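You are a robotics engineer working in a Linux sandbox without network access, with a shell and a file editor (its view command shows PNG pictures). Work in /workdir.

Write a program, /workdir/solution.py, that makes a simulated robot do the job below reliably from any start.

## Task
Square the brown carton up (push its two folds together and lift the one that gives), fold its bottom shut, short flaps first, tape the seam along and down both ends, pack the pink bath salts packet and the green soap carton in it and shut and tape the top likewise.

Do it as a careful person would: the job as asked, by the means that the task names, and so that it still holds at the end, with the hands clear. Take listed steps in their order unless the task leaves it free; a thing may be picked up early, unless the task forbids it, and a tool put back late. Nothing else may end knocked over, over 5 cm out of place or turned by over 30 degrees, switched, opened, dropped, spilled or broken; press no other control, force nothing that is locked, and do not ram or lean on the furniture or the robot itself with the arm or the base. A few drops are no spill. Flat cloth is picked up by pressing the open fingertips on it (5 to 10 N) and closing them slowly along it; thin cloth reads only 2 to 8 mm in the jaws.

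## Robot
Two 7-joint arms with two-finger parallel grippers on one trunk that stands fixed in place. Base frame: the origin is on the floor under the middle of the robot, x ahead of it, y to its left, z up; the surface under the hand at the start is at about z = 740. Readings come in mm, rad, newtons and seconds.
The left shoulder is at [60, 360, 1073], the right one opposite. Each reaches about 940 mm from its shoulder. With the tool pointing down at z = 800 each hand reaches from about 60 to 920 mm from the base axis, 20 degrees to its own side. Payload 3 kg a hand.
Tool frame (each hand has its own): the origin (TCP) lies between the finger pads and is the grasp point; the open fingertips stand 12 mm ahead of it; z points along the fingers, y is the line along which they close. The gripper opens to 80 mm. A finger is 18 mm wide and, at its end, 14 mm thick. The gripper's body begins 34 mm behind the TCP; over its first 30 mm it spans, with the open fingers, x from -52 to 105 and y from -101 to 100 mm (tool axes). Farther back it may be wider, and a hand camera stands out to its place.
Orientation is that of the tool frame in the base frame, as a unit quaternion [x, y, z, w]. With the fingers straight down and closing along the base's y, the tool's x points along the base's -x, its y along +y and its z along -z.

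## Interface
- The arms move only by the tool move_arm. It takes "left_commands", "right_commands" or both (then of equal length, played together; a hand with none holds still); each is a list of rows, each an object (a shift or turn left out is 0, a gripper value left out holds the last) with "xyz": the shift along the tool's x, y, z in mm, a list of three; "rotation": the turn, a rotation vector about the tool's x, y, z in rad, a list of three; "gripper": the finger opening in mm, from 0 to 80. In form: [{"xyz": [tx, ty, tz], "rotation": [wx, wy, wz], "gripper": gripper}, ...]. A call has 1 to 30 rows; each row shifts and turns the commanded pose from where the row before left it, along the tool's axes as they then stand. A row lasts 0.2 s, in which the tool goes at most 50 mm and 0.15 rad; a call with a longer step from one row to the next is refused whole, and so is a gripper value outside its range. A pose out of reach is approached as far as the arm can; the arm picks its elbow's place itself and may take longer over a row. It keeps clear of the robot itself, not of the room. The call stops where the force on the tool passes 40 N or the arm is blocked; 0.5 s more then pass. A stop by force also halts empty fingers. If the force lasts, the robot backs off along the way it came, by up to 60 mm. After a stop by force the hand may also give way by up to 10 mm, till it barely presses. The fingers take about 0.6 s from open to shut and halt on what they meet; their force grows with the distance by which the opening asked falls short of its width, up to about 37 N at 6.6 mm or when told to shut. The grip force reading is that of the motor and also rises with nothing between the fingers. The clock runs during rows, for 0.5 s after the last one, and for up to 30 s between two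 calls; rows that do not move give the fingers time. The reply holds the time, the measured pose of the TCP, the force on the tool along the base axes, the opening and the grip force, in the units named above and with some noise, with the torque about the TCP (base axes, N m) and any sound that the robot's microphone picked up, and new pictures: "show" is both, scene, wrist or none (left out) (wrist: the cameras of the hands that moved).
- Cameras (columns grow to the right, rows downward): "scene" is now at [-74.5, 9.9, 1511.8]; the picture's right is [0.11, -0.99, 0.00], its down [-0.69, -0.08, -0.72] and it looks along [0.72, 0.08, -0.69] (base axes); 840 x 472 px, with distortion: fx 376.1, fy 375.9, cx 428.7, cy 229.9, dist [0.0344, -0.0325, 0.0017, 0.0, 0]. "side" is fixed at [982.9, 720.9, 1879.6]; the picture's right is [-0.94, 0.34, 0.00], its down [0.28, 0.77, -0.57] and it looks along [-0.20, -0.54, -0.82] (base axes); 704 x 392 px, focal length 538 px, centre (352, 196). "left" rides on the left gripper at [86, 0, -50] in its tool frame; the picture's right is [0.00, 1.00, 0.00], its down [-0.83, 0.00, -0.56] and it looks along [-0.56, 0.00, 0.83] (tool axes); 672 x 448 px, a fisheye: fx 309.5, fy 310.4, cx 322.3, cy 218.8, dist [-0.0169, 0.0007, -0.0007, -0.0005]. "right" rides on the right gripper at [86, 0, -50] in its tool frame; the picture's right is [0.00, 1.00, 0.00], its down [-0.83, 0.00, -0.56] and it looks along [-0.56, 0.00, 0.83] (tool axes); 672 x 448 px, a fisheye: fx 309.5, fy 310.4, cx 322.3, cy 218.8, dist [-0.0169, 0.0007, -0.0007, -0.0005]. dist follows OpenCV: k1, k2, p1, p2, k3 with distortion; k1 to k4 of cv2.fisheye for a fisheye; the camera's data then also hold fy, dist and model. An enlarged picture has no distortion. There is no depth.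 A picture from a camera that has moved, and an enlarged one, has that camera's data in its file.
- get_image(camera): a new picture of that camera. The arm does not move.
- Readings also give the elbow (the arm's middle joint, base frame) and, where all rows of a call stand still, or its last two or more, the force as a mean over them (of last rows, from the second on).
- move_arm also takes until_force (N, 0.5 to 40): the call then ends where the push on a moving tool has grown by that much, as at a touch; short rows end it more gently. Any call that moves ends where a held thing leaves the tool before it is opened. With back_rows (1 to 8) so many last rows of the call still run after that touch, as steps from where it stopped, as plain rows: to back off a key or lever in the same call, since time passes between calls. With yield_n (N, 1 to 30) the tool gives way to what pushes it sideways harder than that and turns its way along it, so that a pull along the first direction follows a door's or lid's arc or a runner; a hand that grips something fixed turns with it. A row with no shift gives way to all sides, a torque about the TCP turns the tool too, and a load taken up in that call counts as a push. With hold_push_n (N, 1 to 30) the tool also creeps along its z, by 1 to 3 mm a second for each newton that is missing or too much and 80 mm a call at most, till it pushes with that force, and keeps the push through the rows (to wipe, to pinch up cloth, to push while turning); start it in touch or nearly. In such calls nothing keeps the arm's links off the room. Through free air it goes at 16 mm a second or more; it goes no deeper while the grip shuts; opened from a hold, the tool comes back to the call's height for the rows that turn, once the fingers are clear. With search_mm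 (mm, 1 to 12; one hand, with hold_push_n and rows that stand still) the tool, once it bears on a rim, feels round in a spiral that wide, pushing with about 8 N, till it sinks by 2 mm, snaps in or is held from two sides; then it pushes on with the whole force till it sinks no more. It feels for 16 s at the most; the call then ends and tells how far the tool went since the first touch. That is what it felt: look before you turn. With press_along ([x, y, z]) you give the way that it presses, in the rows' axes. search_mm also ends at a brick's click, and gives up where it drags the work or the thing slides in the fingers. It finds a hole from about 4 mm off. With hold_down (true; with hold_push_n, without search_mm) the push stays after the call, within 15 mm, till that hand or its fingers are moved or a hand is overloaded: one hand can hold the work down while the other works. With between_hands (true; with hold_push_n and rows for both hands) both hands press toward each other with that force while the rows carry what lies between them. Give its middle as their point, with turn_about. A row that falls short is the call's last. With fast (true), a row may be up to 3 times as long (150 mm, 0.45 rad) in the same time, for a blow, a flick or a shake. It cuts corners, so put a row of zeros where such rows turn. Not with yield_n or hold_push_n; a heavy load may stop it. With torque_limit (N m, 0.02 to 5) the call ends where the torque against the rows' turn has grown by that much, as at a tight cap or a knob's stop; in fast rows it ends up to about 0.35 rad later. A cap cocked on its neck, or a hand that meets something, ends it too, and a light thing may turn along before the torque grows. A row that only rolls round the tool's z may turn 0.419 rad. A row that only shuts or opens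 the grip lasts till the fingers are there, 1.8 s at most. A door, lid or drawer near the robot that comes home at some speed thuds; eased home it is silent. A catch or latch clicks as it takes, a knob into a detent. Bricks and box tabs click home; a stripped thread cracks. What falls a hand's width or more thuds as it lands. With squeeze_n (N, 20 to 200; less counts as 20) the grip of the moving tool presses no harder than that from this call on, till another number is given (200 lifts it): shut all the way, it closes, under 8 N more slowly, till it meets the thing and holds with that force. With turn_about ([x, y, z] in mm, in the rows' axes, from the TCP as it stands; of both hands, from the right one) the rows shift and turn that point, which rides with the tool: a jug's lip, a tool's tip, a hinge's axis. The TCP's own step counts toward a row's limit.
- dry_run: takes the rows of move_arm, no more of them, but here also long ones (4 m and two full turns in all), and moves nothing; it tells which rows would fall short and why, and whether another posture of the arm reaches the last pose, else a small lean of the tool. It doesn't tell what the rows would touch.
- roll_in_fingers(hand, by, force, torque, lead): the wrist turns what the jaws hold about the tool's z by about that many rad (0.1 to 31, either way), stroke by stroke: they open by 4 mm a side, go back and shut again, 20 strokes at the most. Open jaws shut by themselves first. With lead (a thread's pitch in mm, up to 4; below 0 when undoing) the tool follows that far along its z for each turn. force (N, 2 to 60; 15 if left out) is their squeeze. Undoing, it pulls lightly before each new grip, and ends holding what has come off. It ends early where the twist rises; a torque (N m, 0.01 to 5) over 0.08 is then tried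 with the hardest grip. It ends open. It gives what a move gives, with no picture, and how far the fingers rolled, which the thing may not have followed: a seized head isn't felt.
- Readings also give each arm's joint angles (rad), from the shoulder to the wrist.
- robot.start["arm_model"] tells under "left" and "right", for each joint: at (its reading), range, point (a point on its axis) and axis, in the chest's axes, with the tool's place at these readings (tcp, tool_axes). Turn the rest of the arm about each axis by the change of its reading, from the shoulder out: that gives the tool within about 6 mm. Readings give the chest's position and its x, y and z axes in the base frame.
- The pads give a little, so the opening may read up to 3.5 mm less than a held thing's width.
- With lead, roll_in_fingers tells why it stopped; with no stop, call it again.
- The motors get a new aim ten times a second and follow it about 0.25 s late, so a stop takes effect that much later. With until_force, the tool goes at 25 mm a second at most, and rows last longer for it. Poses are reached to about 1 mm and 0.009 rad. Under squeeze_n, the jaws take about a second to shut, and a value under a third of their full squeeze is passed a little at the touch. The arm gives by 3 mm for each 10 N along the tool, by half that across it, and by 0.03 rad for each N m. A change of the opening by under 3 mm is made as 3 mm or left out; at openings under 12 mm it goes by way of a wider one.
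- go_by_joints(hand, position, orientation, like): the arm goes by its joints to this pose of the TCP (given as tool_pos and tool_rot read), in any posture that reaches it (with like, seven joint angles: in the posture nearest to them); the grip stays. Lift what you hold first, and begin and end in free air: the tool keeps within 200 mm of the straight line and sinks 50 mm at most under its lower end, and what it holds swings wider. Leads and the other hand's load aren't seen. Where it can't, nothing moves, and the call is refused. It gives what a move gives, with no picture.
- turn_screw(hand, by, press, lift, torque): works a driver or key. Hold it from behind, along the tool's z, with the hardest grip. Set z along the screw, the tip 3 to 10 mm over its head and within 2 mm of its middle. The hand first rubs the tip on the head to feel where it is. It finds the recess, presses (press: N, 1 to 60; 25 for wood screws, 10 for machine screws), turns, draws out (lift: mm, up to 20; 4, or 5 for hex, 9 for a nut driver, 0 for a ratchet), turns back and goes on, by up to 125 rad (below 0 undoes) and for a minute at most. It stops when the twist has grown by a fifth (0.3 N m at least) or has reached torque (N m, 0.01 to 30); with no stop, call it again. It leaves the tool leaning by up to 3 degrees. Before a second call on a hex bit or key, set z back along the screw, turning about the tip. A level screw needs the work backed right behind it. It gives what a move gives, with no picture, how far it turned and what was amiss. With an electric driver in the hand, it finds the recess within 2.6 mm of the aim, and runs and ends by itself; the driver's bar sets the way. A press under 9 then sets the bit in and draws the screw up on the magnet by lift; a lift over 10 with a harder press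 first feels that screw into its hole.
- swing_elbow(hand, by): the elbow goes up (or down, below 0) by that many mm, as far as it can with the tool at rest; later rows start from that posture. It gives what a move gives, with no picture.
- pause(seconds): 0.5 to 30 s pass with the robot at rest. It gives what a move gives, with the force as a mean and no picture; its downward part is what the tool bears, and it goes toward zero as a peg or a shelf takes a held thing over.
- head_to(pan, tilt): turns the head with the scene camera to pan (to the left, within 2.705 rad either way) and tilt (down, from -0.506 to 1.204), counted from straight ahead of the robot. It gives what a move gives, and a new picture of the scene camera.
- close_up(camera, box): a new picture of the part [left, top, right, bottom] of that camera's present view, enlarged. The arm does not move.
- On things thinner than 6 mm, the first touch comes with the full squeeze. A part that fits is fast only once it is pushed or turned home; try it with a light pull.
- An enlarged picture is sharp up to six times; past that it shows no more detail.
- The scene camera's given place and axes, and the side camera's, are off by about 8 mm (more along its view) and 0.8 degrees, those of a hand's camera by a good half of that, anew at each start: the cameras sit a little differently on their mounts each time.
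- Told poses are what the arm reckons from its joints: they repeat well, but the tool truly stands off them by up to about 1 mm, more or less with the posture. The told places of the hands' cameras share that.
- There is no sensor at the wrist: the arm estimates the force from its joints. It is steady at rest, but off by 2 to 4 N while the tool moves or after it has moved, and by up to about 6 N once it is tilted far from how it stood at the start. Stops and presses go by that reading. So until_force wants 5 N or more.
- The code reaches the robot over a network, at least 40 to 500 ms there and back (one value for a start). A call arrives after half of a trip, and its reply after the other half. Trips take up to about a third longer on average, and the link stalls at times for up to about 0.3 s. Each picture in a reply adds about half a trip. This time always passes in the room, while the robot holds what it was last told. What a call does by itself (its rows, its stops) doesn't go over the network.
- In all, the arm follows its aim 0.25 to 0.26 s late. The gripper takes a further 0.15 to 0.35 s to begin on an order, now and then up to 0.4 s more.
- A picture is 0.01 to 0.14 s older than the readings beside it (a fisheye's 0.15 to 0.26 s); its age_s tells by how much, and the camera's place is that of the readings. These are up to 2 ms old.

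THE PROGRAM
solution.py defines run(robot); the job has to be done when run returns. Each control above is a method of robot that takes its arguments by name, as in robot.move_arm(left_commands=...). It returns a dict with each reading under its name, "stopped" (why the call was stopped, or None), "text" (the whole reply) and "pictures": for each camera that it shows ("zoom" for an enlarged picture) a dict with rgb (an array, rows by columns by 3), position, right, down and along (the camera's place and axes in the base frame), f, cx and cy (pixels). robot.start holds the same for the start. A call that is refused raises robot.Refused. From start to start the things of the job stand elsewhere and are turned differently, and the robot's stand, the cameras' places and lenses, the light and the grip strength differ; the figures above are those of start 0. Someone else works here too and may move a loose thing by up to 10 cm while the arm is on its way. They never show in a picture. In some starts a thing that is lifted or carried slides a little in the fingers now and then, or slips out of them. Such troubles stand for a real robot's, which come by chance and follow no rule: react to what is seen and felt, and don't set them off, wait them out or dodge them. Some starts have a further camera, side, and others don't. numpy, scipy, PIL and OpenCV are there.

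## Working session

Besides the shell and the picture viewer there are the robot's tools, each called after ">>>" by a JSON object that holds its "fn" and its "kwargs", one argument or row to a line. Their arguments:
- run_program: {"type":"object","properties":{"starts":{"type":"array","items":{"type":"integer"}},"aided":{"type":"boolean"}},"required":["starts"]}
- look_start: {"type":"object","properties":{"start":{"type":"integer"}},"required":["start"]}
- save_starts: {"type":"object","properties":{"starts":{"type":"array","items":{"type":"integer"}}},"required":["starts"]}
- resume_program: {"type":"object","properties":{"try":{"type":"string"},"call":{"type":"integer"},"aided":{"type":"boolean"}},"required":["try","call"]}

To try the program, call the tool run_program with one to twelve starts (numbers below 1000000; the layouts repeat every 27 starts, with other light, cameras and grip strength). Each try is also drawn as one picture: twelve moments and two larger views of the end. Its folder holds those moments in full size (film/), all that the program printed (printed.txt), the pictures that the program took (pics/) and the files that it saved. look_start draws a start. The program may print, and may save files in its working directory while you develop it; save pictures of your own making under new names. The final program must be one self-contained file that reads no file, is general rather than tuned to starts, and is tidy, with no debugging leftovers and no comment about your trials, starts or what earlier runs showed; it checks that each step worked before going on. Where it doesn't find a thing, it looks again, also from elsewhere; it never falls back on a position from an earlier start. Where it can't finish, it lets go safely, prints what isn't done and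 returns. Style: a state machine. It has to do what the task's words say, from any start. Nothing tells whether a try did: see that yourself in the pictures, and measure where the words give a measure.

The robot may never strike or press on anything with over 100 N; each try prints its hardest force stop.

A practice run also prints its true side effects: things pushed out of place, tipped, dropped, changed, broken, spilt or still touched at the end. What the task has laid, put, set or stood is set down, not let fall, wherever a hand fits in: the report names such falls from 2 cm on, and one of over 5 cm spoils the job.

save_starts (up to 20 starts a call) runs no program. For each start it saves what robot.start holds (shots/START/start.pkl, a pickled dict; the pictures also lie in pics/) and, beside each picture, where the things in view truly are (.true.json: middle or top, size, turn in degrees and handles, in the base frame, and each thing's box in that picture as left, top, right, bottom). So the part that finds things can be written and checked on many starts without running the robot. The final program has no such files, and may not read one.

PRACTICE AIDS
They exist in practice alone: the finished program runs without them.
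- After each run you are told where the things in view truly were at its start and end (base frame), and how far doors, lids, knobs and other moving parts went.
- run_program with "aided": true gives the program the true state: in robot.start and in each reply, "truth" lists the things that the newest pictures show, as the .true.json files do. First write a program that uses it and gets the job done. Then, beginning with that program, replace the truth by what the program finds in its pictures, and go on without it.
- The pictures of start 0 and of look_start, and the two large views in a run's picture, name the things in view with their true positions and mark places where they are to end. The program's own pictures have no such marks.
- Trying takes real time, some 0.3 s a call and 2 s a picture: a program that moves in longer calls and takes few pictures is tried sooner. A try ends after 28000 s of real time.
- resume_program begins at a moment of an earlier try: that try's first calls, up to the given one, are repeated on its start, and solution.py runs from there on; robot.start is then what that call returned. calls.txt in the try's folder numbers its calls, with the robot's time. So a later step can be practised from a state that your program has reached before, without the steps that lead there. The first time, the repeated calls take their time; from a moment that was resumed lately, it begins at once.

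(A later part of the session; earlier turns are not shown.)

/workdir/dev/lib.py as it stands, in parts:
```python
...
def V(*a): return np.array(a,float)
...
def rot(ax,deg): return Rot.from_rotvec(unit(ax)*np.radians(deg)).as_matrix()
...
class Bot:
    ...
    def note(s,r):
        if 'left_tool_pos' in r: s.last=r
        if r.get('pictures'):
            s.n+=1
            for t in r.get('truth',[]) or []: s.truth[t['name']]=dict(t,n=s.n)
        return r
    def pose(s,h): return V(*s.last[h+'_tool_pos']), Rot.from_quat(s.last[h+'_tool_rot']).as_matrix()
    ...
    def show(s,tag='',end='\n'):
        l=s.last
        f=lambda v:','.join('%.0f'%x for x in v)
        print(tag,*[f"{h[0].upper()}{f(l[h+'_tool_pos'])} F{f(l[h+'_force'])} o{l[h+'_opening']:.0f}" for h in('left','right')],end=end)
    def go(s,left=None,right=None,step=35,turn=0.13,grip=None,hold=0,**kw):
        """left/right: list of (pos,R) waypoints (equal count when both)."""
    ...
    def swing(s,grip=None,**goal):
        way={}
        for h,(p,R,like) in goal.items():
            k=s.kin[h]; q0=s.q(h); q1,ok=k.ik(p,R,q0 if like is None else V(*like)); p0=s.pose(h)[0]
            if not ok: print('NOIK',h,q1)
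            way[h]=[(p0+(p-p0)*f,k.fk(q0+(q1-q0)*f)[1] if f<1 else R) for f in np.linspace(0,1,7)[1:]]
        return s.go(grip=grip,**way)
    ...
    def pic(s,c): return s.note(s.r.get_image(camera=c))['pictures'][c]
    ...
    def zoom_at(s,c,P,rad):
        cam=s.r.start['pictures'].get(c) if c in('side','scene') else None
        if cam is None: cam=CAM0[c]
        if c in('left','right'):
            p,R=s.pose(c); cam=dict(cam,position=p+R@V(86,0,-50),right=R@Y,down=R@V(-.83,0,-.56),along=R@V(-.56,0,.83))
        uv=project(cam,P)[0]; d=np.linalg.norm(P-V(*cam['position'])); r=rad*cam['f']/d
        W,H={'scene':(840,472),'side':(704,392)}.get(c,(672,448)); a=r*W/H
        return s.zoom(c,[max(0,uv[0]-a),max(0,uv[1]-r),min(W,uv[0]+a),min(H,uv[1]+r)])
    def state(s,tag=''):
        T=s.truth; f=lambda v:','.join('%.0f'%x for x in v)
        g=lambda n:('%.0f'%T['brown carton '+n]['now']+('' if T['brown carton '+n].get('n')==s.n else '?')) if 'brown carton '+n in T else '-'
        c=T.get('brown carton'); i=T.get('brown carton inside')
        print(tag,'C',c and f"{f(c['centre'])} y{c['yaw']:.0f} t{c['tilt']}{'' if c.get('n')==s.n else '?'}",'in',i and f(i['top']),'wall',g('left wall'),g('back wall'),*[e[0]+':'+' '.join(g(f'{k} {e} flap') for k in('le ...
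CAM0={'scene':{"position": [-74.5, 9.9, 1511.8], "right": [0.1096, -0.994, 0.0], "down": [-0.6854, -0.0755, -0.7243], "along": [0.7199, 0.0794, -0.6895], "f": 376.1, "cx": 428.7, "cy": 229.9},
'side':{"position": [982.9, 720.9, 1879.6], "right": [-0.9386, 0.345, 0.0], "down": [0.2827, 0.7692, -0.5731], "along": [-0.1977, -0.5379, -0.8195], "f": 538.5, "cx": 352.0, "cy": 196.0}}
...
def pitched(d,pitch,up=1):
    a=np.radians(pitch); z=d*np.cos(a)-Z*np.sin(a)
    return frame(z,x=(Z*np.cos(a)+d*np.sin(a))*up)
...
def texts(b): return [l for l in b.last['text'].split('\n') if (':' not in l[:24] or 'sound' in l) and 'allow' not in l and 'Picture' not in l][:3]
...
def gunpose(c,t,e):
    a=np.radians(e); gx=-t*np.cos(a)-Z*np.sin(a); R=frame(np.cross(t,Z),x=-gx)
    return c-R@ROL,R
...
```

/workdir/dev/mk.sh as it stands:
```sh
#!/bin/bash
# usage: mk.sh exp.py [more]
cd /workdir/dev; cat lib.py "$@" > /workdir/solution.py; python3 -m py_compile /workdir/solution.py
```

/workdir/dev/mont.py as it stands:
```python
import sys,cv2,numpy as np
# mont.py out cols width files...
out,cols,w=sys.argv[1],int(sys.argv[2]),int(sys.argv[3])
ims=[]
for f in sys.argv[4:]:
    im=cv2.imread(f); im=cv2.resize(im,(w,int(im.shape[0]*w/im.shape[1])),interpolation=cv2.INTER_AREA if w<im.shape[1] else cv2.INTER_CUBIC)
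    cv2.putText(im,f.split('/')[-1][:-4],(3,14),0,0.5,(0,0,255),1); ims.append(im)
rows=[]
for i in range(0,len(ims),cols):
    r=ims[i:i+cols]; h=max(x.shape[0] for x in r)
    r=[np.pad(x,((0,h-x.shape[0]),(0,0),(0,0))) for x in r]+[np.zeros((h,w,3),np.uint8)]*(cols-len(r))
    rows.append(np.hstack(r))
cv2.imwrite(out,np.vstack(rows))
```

View /tmp/m.png

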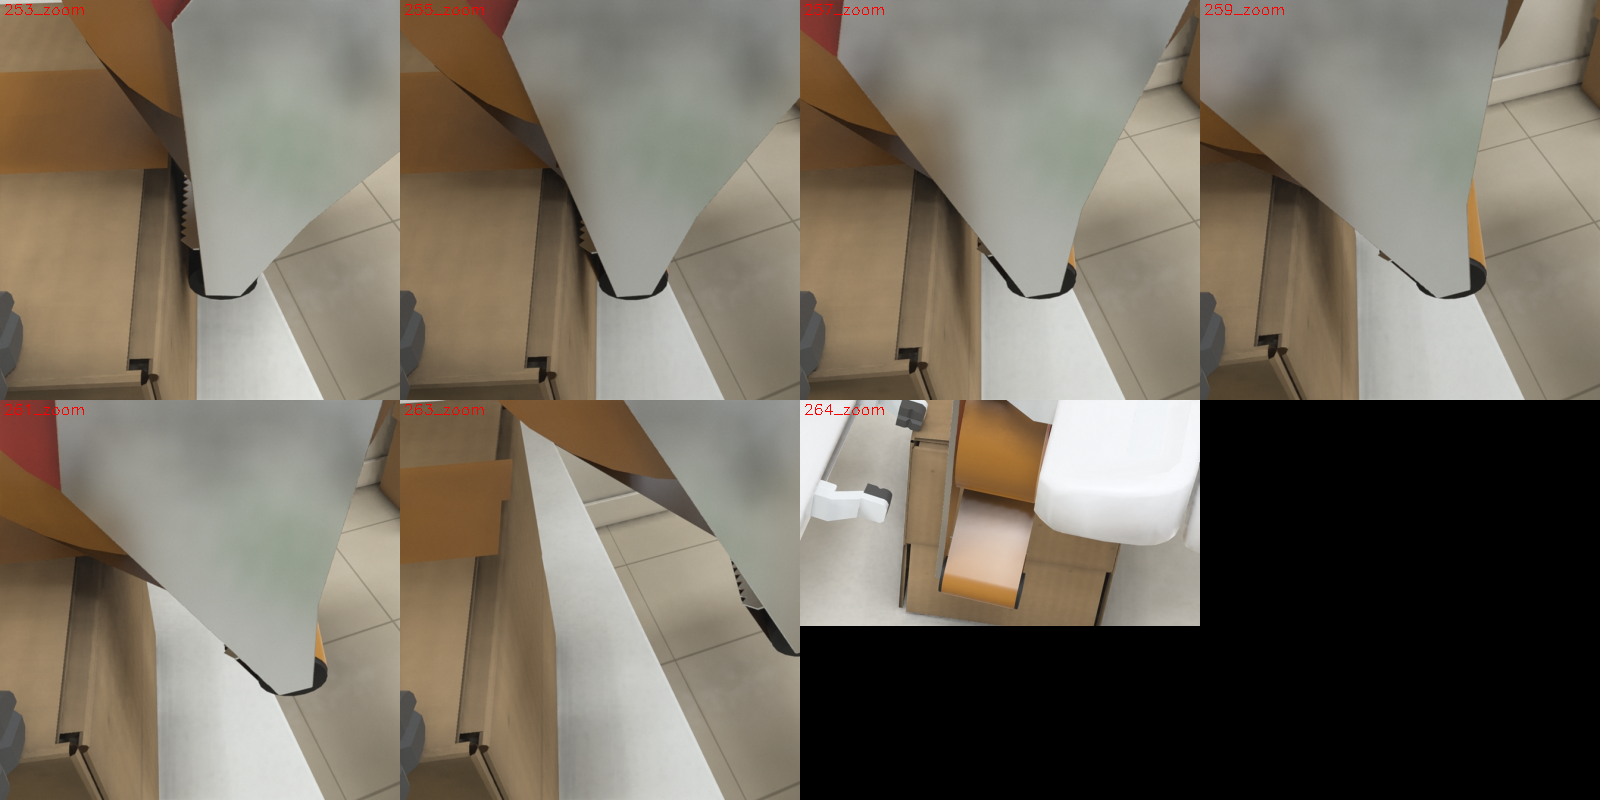

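```bash
cd /workdir && cat > dev/e18.py <<'EOF'
def run(robot):
    b=Bot(robot); b.note(robot.pause(seconds=0.5))
    for k in('scene','side'): CAM0[k]={a:v for a,v in b.pic(k).items() if a!='rgb'}
    C=V(690,-192,920); t=-rot(Z,-12)@X; d=np.cross(t,Z)
    b.go(left=(b.pose('left')[0]+Z*30+d*100,None),right=(b.pose('right')[0]+Z*50-Y*330+X*60,None),step=20)
    b.zoom_at('scene',C+t*30-Z*20,130); b.zoom_at('side',C,130); b.state()
    b.swing(left=(C-t*130+d*170+Z*30,pitched(-d,0),None)); b.zoom_at('left',C-t*100-Z*20,80); b.pic('left')
EOF
dev/mk.sh kin.py e18.py
```

```text
(no output)
```

>>> {"fn": "resume_program", "kwargs": {
  "try": "030_start2",
  "call": 212,
  "aided": true
}}

```text
start 2: the program ran to its end; ended at 411 s after 9 calls; force stops 0; side effects: tape gun is still touched; picture: runs/031_start2/film.png
truly, at the start (base frame, mm): brown carton middle [705.0, -175.0, 742.0], turned -90.0 degrees; pink bath salts packet middle [881.0, 32.0, 761.0], turned -58.0 degrees; brown carton inside top [660.0, -175.0, 818.0], turned -90.0 degrees; green soap carton middle [578.0, 64.0, 756.0], turned 20.0 degrees; brown carton back bottom flap middle [616.0, -325.0, 751.0], turned to 0.0 degrees (shut 90.0, open 0.0); brown carton right bottom flap middle [620.0, -355.0, 744.0], turned to -0.0 degrees (shut 90.0, open 0.0); brown carton back wall middle [705.0, -325.0, 751.0], turned to 178.0 degrees (shut 90.0, open 0.0); brown carton front bottom flap middle [616.0, -175.0, 742.0], turned to 0.0 degrees (shut 90.0, open 0.0); brown carton back top flap middle [794.0, -325.0, 751.0], turned to 0.0 degrees (shut 90.0, open 0.0); brown carton left bottom flap middle [620.0, -145.0, 748.0], turned to 0.0 degrees (shut 90.0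, open 0.0); brown carton left wall middle [705.0, -145.0, 748.0], turned to 2.0 degrees (shut 90.0, open 0.0); brown carton front top flap middle [794.0, -175.0, 742.0], turned to 0.0 degrees (shut 90.0, open 0.0); brown carton left top flap middle [790.0, -145.0, 748.0], turned to 0.0 degrees (shut 90.0, open 0.0); red tape gun middle [744.0, -586.0, 769.0], turned 10.0 degrees
truly, at the end (base frame, mm): brown carton middle [675.0, -267.0, 866.0], turned -12.0 degrees; pink bath salts packet middle [881.0, 32.0, 761.0], turned -58.0 degrees; brown carton inside top [691.0, -192.0, 911.0], turned -12.0 degrees; green soap carton middle [578.0, 64.0, 756.0], turned 20.0 degrees; red tape gun middle [581.0, -471.0, 1088.0], turned -16.0 degrees; brown carton back wall middle [709.0, -117.0, 866.0], turned to 91.1 degrees (shut 90.0, open 0.0); brown carton back bottom flap middle [701.0, -155.0, 918.0], turned to 88.7 degrees (shut 90.0, open 0.0); brown carton right bottom flap middle [759.0, -206.0, 913.0], turned to 89.6 degrees (shut 90.0, open 0.0); brown carton right wall middle [796.0, -214.0, 866.0], turned to 88.9 degrees (shut 90.0, open 0.0); brown carton back top flap middle [709.0, -117.0, 778.0], turned to 0.2 degrees (shut 90.0, open 0.0); brown carton left bottom flap middle [625.0, -178.0, 913.0], turned to 89.6 degrees (shut 90.0, open 0.0); brown carton front bottom flap middle [683.0, -230.0, 918.0], turned to 88.9 degrees (shut 90.0, open 0.0); brown carton right top flap middle [796.0, -215.0, 782.0], turned to -0.0 degrees (shut 90.0, open 0.0); brown carton left wall middle [587.0, -170.0, 866.0], turned to 88.9 degrees (shut 90.0, open 0.0); brown carton left top flap middle [587.0, -170.0, 782.0], turned to -0.0 degrees (shut 90.0, open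 0.0); brown carton front top flap middle [675.0, -267.0, 778.0], turned to 0.6 degrees (shut 90.0, open 0.0)
truly, parts that move: brown carton back bottom flap turns from 90 (shut) to 0 (open) degrees: 0 at the start, 0 to 88.8 on the way, 88.7 at the end; brown carton right bottom flap turns from 90 (shut) to 0 (open) degrees: -0 at the start, -0 to 89.6 on the way, 89.6 at the end; brown carton back wall turns from 90 (shut) to 0 (open) degrees: 178 at the start, 91.1 to 178 on the way, 91.1 at the end; brown carton front bottom flap turns from 90 (shut) to 0 (open) degrees: 0 at the start, 0 to 88.9 on the way, 88.9 at the end; brown carton back top flap turns from 90 (shut) to 0 (open) degrees: 0 at the start, 0 to 1.2 on the way, 0.2 at the end; brown carton left bottom flap turns from 90 (shut) to 0 (open) degrees: 0 at the start, 0 to 89.6 on the way, 89.6 at the end; brown carton left wall turns from 90 (shut) to 0 (open) degrees: 2 at the start, 2 to 88.9 on the way, 88.9 at the end; brown carton front top flap turns from 90 (shut) to 0 (open) degrees: 0 at the start, 0 to 0.6 on the way, 0.6 at the end
 C 675,-267,866 y-12 t90 in 691,-192,911 wall 89 91 b:90 90 89 89 t:-0 - 1 0
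NOIK left [0.2 1.6 0.1 0.2 1.4 1.5 1.4]
SHORT left 75 0.10 [ 0.2  1.5 -0.   0.4  1.5  1.6  1.3] ['left hand out of reach, approached as far as the arm can: row 9 (row 9: the arm is stretched; short by 7.0 mm and 0.0 rad)', "left joints allow a turn about the tool's z of: [4.887, -0.698]"]
```

```bash
cd /workdir && python3 dev/mont.py /tmp/m.png 2 650 $(ls runs/031_start2/pics/*zoom.png | tail -3)
```

```text
(no output)
```

View /tmp/m.png

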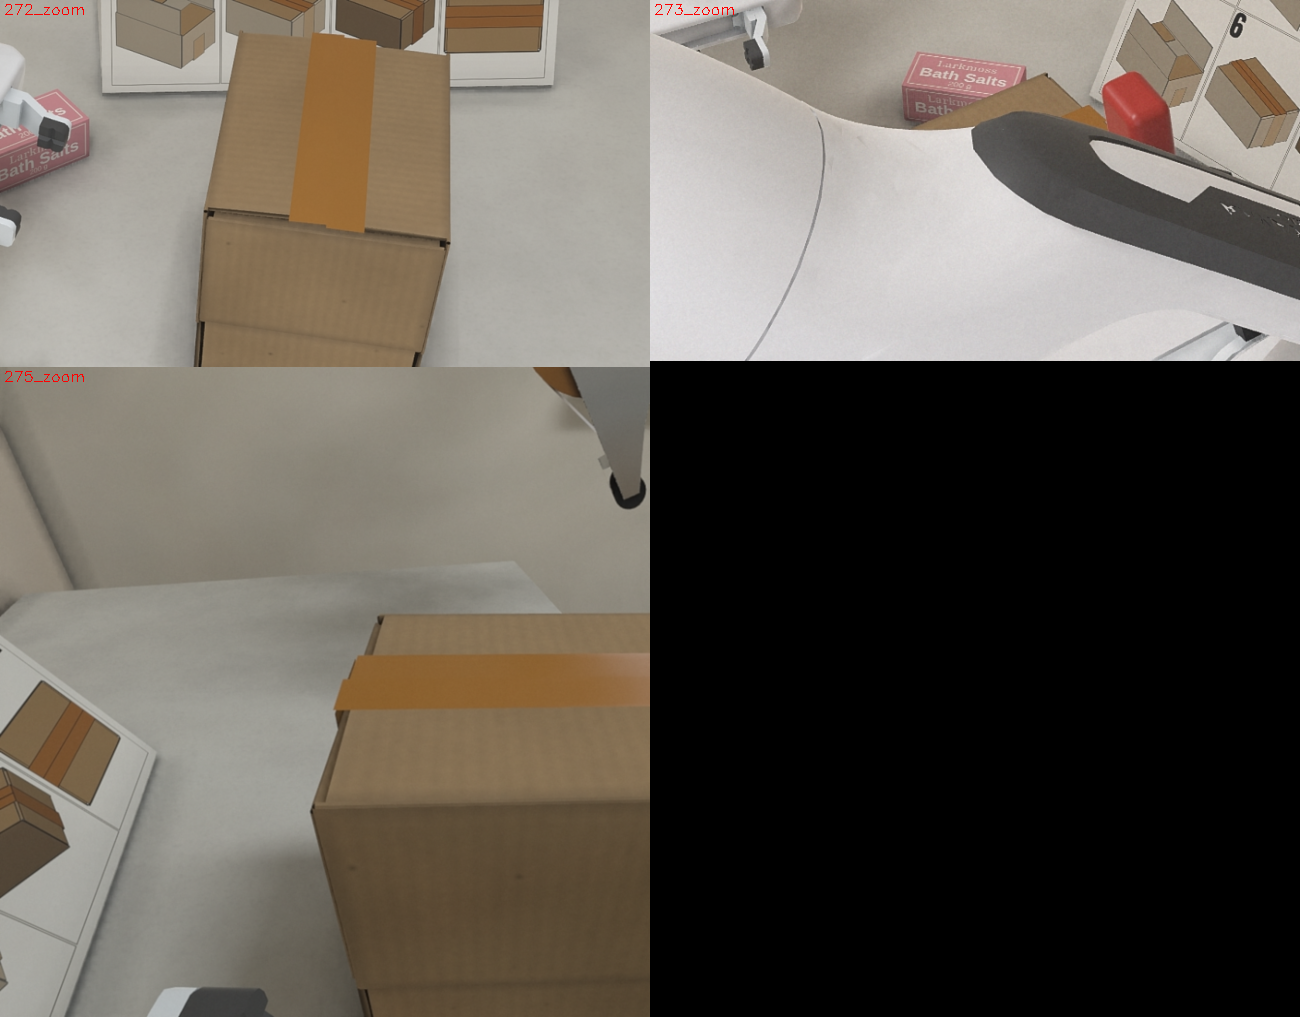

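```bash
cd /workdir
cat > dev/e16.py <<'EOF'
def run(robot):
    b=Bot(robot); b.note(robot.pause(seconds=0.5))
    for k in('scene','side'): CAM0[k]={a:v for a,v in b.pic(k).items() if a!='rgb'}
    C=V(664.3,-189.5,920); t=-rot(Z,-19)@X; d=np.cross(t,Z)
    p,R=b.pose('right'); b.cmd['right']=(p-Z*4,R)
    def st(k):
        b.show(k,''); print(b.last['right_wrist_torque'],texts(b),end=' '); b.zoom_at('left',C+t*115-Z*20,65); print(b.truth['brown carton inside']['top'],b.truth['red tape gun']['centre'])
    G=lambda s,z,e:gunpose(C+t*s+Z*z,t,e)
    R=pitched(-d,8); k=R@V(-9,0,9)
    L=lambda z:(C+d*70+t*135+Z*z-k,R)
    b.go(left=L(25),grip={'left':80}); b.go(left=L(-8),step=5,hold=2); b.show('hold2')
    e=0
    b.go(right=[G(40,9,45),G(102,7,e)],step=6,hold=2); st('end')
    b.go(right=[G(112,5,e),G(118,-2,e),G(119,-10,e)],step=3,hold=2); st('corner')
    for s,z in((118,-20),(116.5,-35),(115,-55)):
        b.go(right=G(s,z,e),step=4,hold=2); st(z)
    b.go(right=G(135,-55,e),step=3,hold=2); st('off')
EOF
dev/mk.sh kin.py e16.py
```

```text
(no output)
```

>>> {"fn": "resume_program", "kwargs": {
  "try": "026_start2",
  "call": 178,
  "aided": true
}}

```text
start 2: the program ran to its end; ended at 382 s after 19 calls; force stops 0; side effects: carton back bottom is still touched; tape gun is still touched; picture: runs/032_start2/film.png
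truly, at the start (base frame, mm): brown carton middle [705.0, -175.0, 742.0], turned -90.0 degrees; pink bath salts packet middle [881.0, 32.0, 761.0], turned -58.0 degrees; brown carton inside top [660.0, -175.0, 818.0], turned -90.0 degrees; green soap carton middle [578.0, 64.0, 756.0], turned 20.0 degrees; brown carton back bottom flap middle [616.0, -325.0, 751.0], turned to 0.0 degrees (shut 90.0, open 0.0); brown carton right bottom flap middle [620.0, -355.0, 744.0], turned to -0.0 degrees (shut 90.0, open 0.0); brown carton back wall middle [705.0, -325.0, 751.0], turned to 178.0 degrees (shut 90.0, open 0.0); brown carton front bottom flap middle [616.0, -175.0, 742.0], turned to 0.0 degrees (shut 90.0, open 0.0); brown carton back top flap middle [794.0, -325.0, 751.0], turned to 0.0 degrees (shut 90.0, open 0.0); brown carton left bottom flap middle [620.0, -145.0, 748.0], turned to 0.0 degrees (shut 90.0, open 0.0); brown carton left wall middle [705.0, -145.0, 748.0], turned to 2.0 degrees (shut 90.0, open 0.0); brown carton front top flap middle [794.0, -175.0, 742.0], turned to 0.0 degrees (shut 90.0, open 0.0); brown carton left top flap middle [790.0, -145.0, 748.0], turned to 0.0 degrees (shut 90.0, open 0.0); red tape gun middle [744.0, -586.0, 769.0], turned 10.0 degrees
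truly, at the end (base frame, mm): brown carton middle [646.0, -262.0, 867.0], turned -17.0 degrees; pink bath salts packet middle [881.0, 32.0, 761.0], turned -58.0 degrees; brown carton inside top [668.0, -188.0, 911.0], turned -17.0 degrees; green soap carton middle [578.0, 64.0, 756.0], turned 20.0 degrees; red tape gun middle [402.0, -101.0, 915.0], turned -19.0 degrees; brown carton left wall middle [567.0, -158.0, 866.0], turned to 88.9 degrees (shut 90.0, open 0.0); brown carton left bottom flap middle [604.0, -169.0, 913.0], turned to 89.7 degrees (shut 90.0, open 0.0); brown carton back bottom flap middle [682.0, -152.0, 917.0], turned to 90.0 degrees (shut 90.0, open 0.0); brown carton back wall middle [693.0, -115.0, 866.0], turned to 91.1 degrees (shut 90.0, open 0.0); brown carton left top flap middle [567.0, -158.0, 781.0], turned to -0.0 degrees (shut 90.0, open 0.0); brown carton front bottom flap middle [657.0, -225.0, 917.0], turned to 90.0 degrees (shut 90.0, open 0.0); brown carton back top flap middle [693.0, -116.0, 778.0], turned to 0.7 degrees (shut 90.0, open 0.0); brown carton right bottom flap middle [735.0, -207.0, 913.0], turned to 89.7 degrees (shut 90.0, open 0.0); brown carton front top flap middle [646.0, -261.0, 778.0], turned to 1.1 degrees (shut 90.0, open 0.0); brown carton right wall middle [772.0, -219.0, 867.0], turned to 88.9 degrees (shut 90.0, open 0.0); brown carton right top flap middle [772.0, -219.0, 782.0], turned to -0.0 degrees (shut 90.0, open 0.0)
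truly, parts that move: brown carton back bottom flap turns from 90 (shut) to 0 (open) degrees: 0 at the start, 0 to 90.1 on the way, 90 at the end; brown carton right bottom flap turns from 90 (shut) to 0 (open) degrees: -0 at the start, -0 to 89.8 on the way, 89.7 at the end; brown carton back wall turns from 90 (shut) to 0 (open) degrees: 178 at the start, 91.1 to 178 on the way, 91.1 at the end; brown carton front bottom flap turns from 90 (shut) to 0 (open) degrees: 0 at the start, 0 to 90.1 on the way, 90 at the end; brown carton back top flap turns from 90 (shut) to 0 (open) degrees: 0 at the start, 0 to 1.1 on the way, 0.7 at the end; brown carton left bottom flap turns from 90 (shut) to 0 (open) degrees: 0 at the start, 0 to 89.8 on the way, 89.7 at the end; brown carton left wall turns from 90 (shut) to 0 (open) degrees: 2 at the start, 2 to 88.9 on the way, 88.9 at the end; brown carton front top flap turns from 90 (shut) to 0 (open) degrees: 0 at the start, 0 to 1.2 on the way, 1.1 at the end
hold2 L563,-72,928 F-2,2,13 o80 R718,-205,1114 F1,-2,12 o22
end L563,-72,928 F-3,1,13 o80 R398,-96,960 F2,-2,2 o22[0.07, -0.39, 0.42] [] [664.0, -190.0, 911.0] [433.0, -111.0, 978.0]
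corner L563,-72,928 F-3,1,12 o80 R381,-91,942 F1,-1,0 o22[0.21, 0.18, 0.31] [] [664.0, -190.0, 911.0] [417.0, -106.0, 959.0]
-20 L563,-73,928 F-2,0,12 o80 R382,-90,933 F-2,-1,2 o22[0.04, 0.32, 0.31] [] [664.0, -190.0, 911.0] [417.0, -106.0, 950.0]
-35 L563,-73,928 F-2,0,12 o80 R383,-91,919 F-3,-1,2 o22[0.06, 0.45, 0.31] [] [666.0, -190.0, 911.0] [419.0, -106.0, 936.0]
-55 L564,-72,928 F-1,0,12 o80 R385,-92,898 F-2,-4,1 o22[0.17, 0.38, 0.55] [] [668.0, -188.0, 911.0] [420.0, -107.0, 915.0]
off L564,-72,928 F-1,0,12 o80 R366,-85,898 F2,-5,1 o22[0.19, 0.28, 0.5] [] [668.0, -188.0, 911.0] [402.0, -101.0, 915.0]
```

```bash
cd /workdir && python3 dev/mont.py /tmp/m.png 3 500 $(ls runs/032_start2/pics/*zoom.png | tail -6)
```

```text
(no output)
```

View /tmp/m.png

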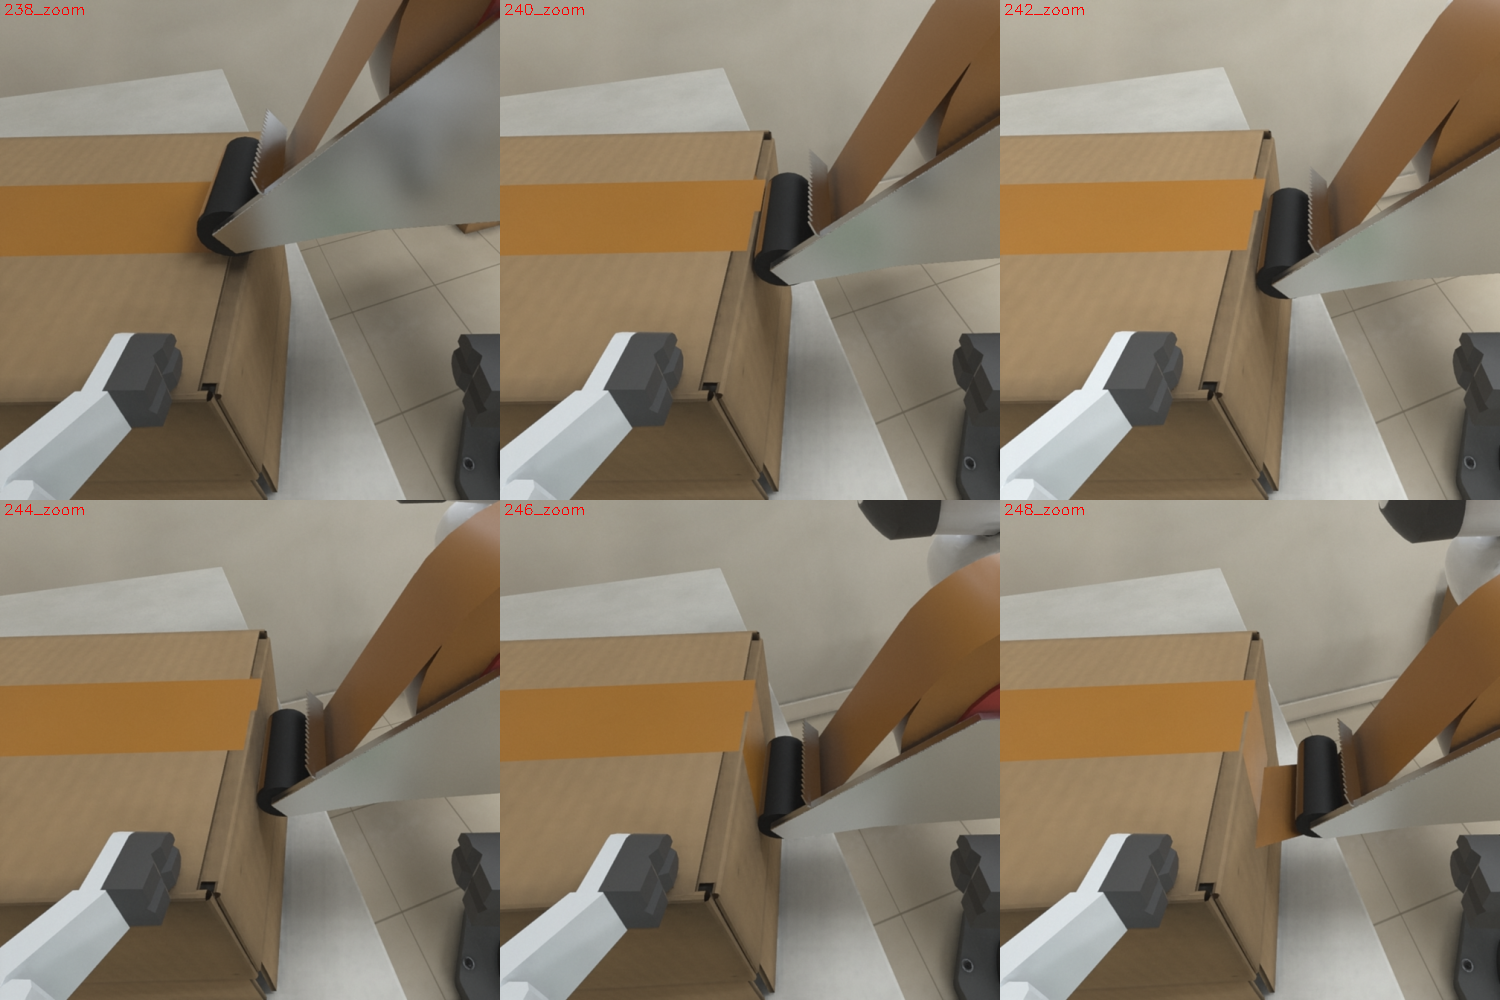

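```bash
cd /workdir; ls dev runs
```

```text
dev:
e1.py
e10.py
e11.py
e12.py
e13.py
e14.py
e15.py
e16.py
e17.py
e18.py
e2.py
e3.py
e4.py
e5.py
e6.py
e7.py
e8.py
e9.py
kin.py
lib.py
mk.sh
mont.py
off.py

runs:
003_start0
004_start3
005_start3
006_start3
007_start2
008_start2
009_start2
010_start2
011_start2
012_start2
013_start2
014_start2
015_start2
016_start2
017_start2
018_start2
019_start2
020_start2
021_start2
022_start2
023_start2
024_start2
025_start2
026_start2
027_start2
028_start2
029_start2
030_start2
031_start2
032_start2
```

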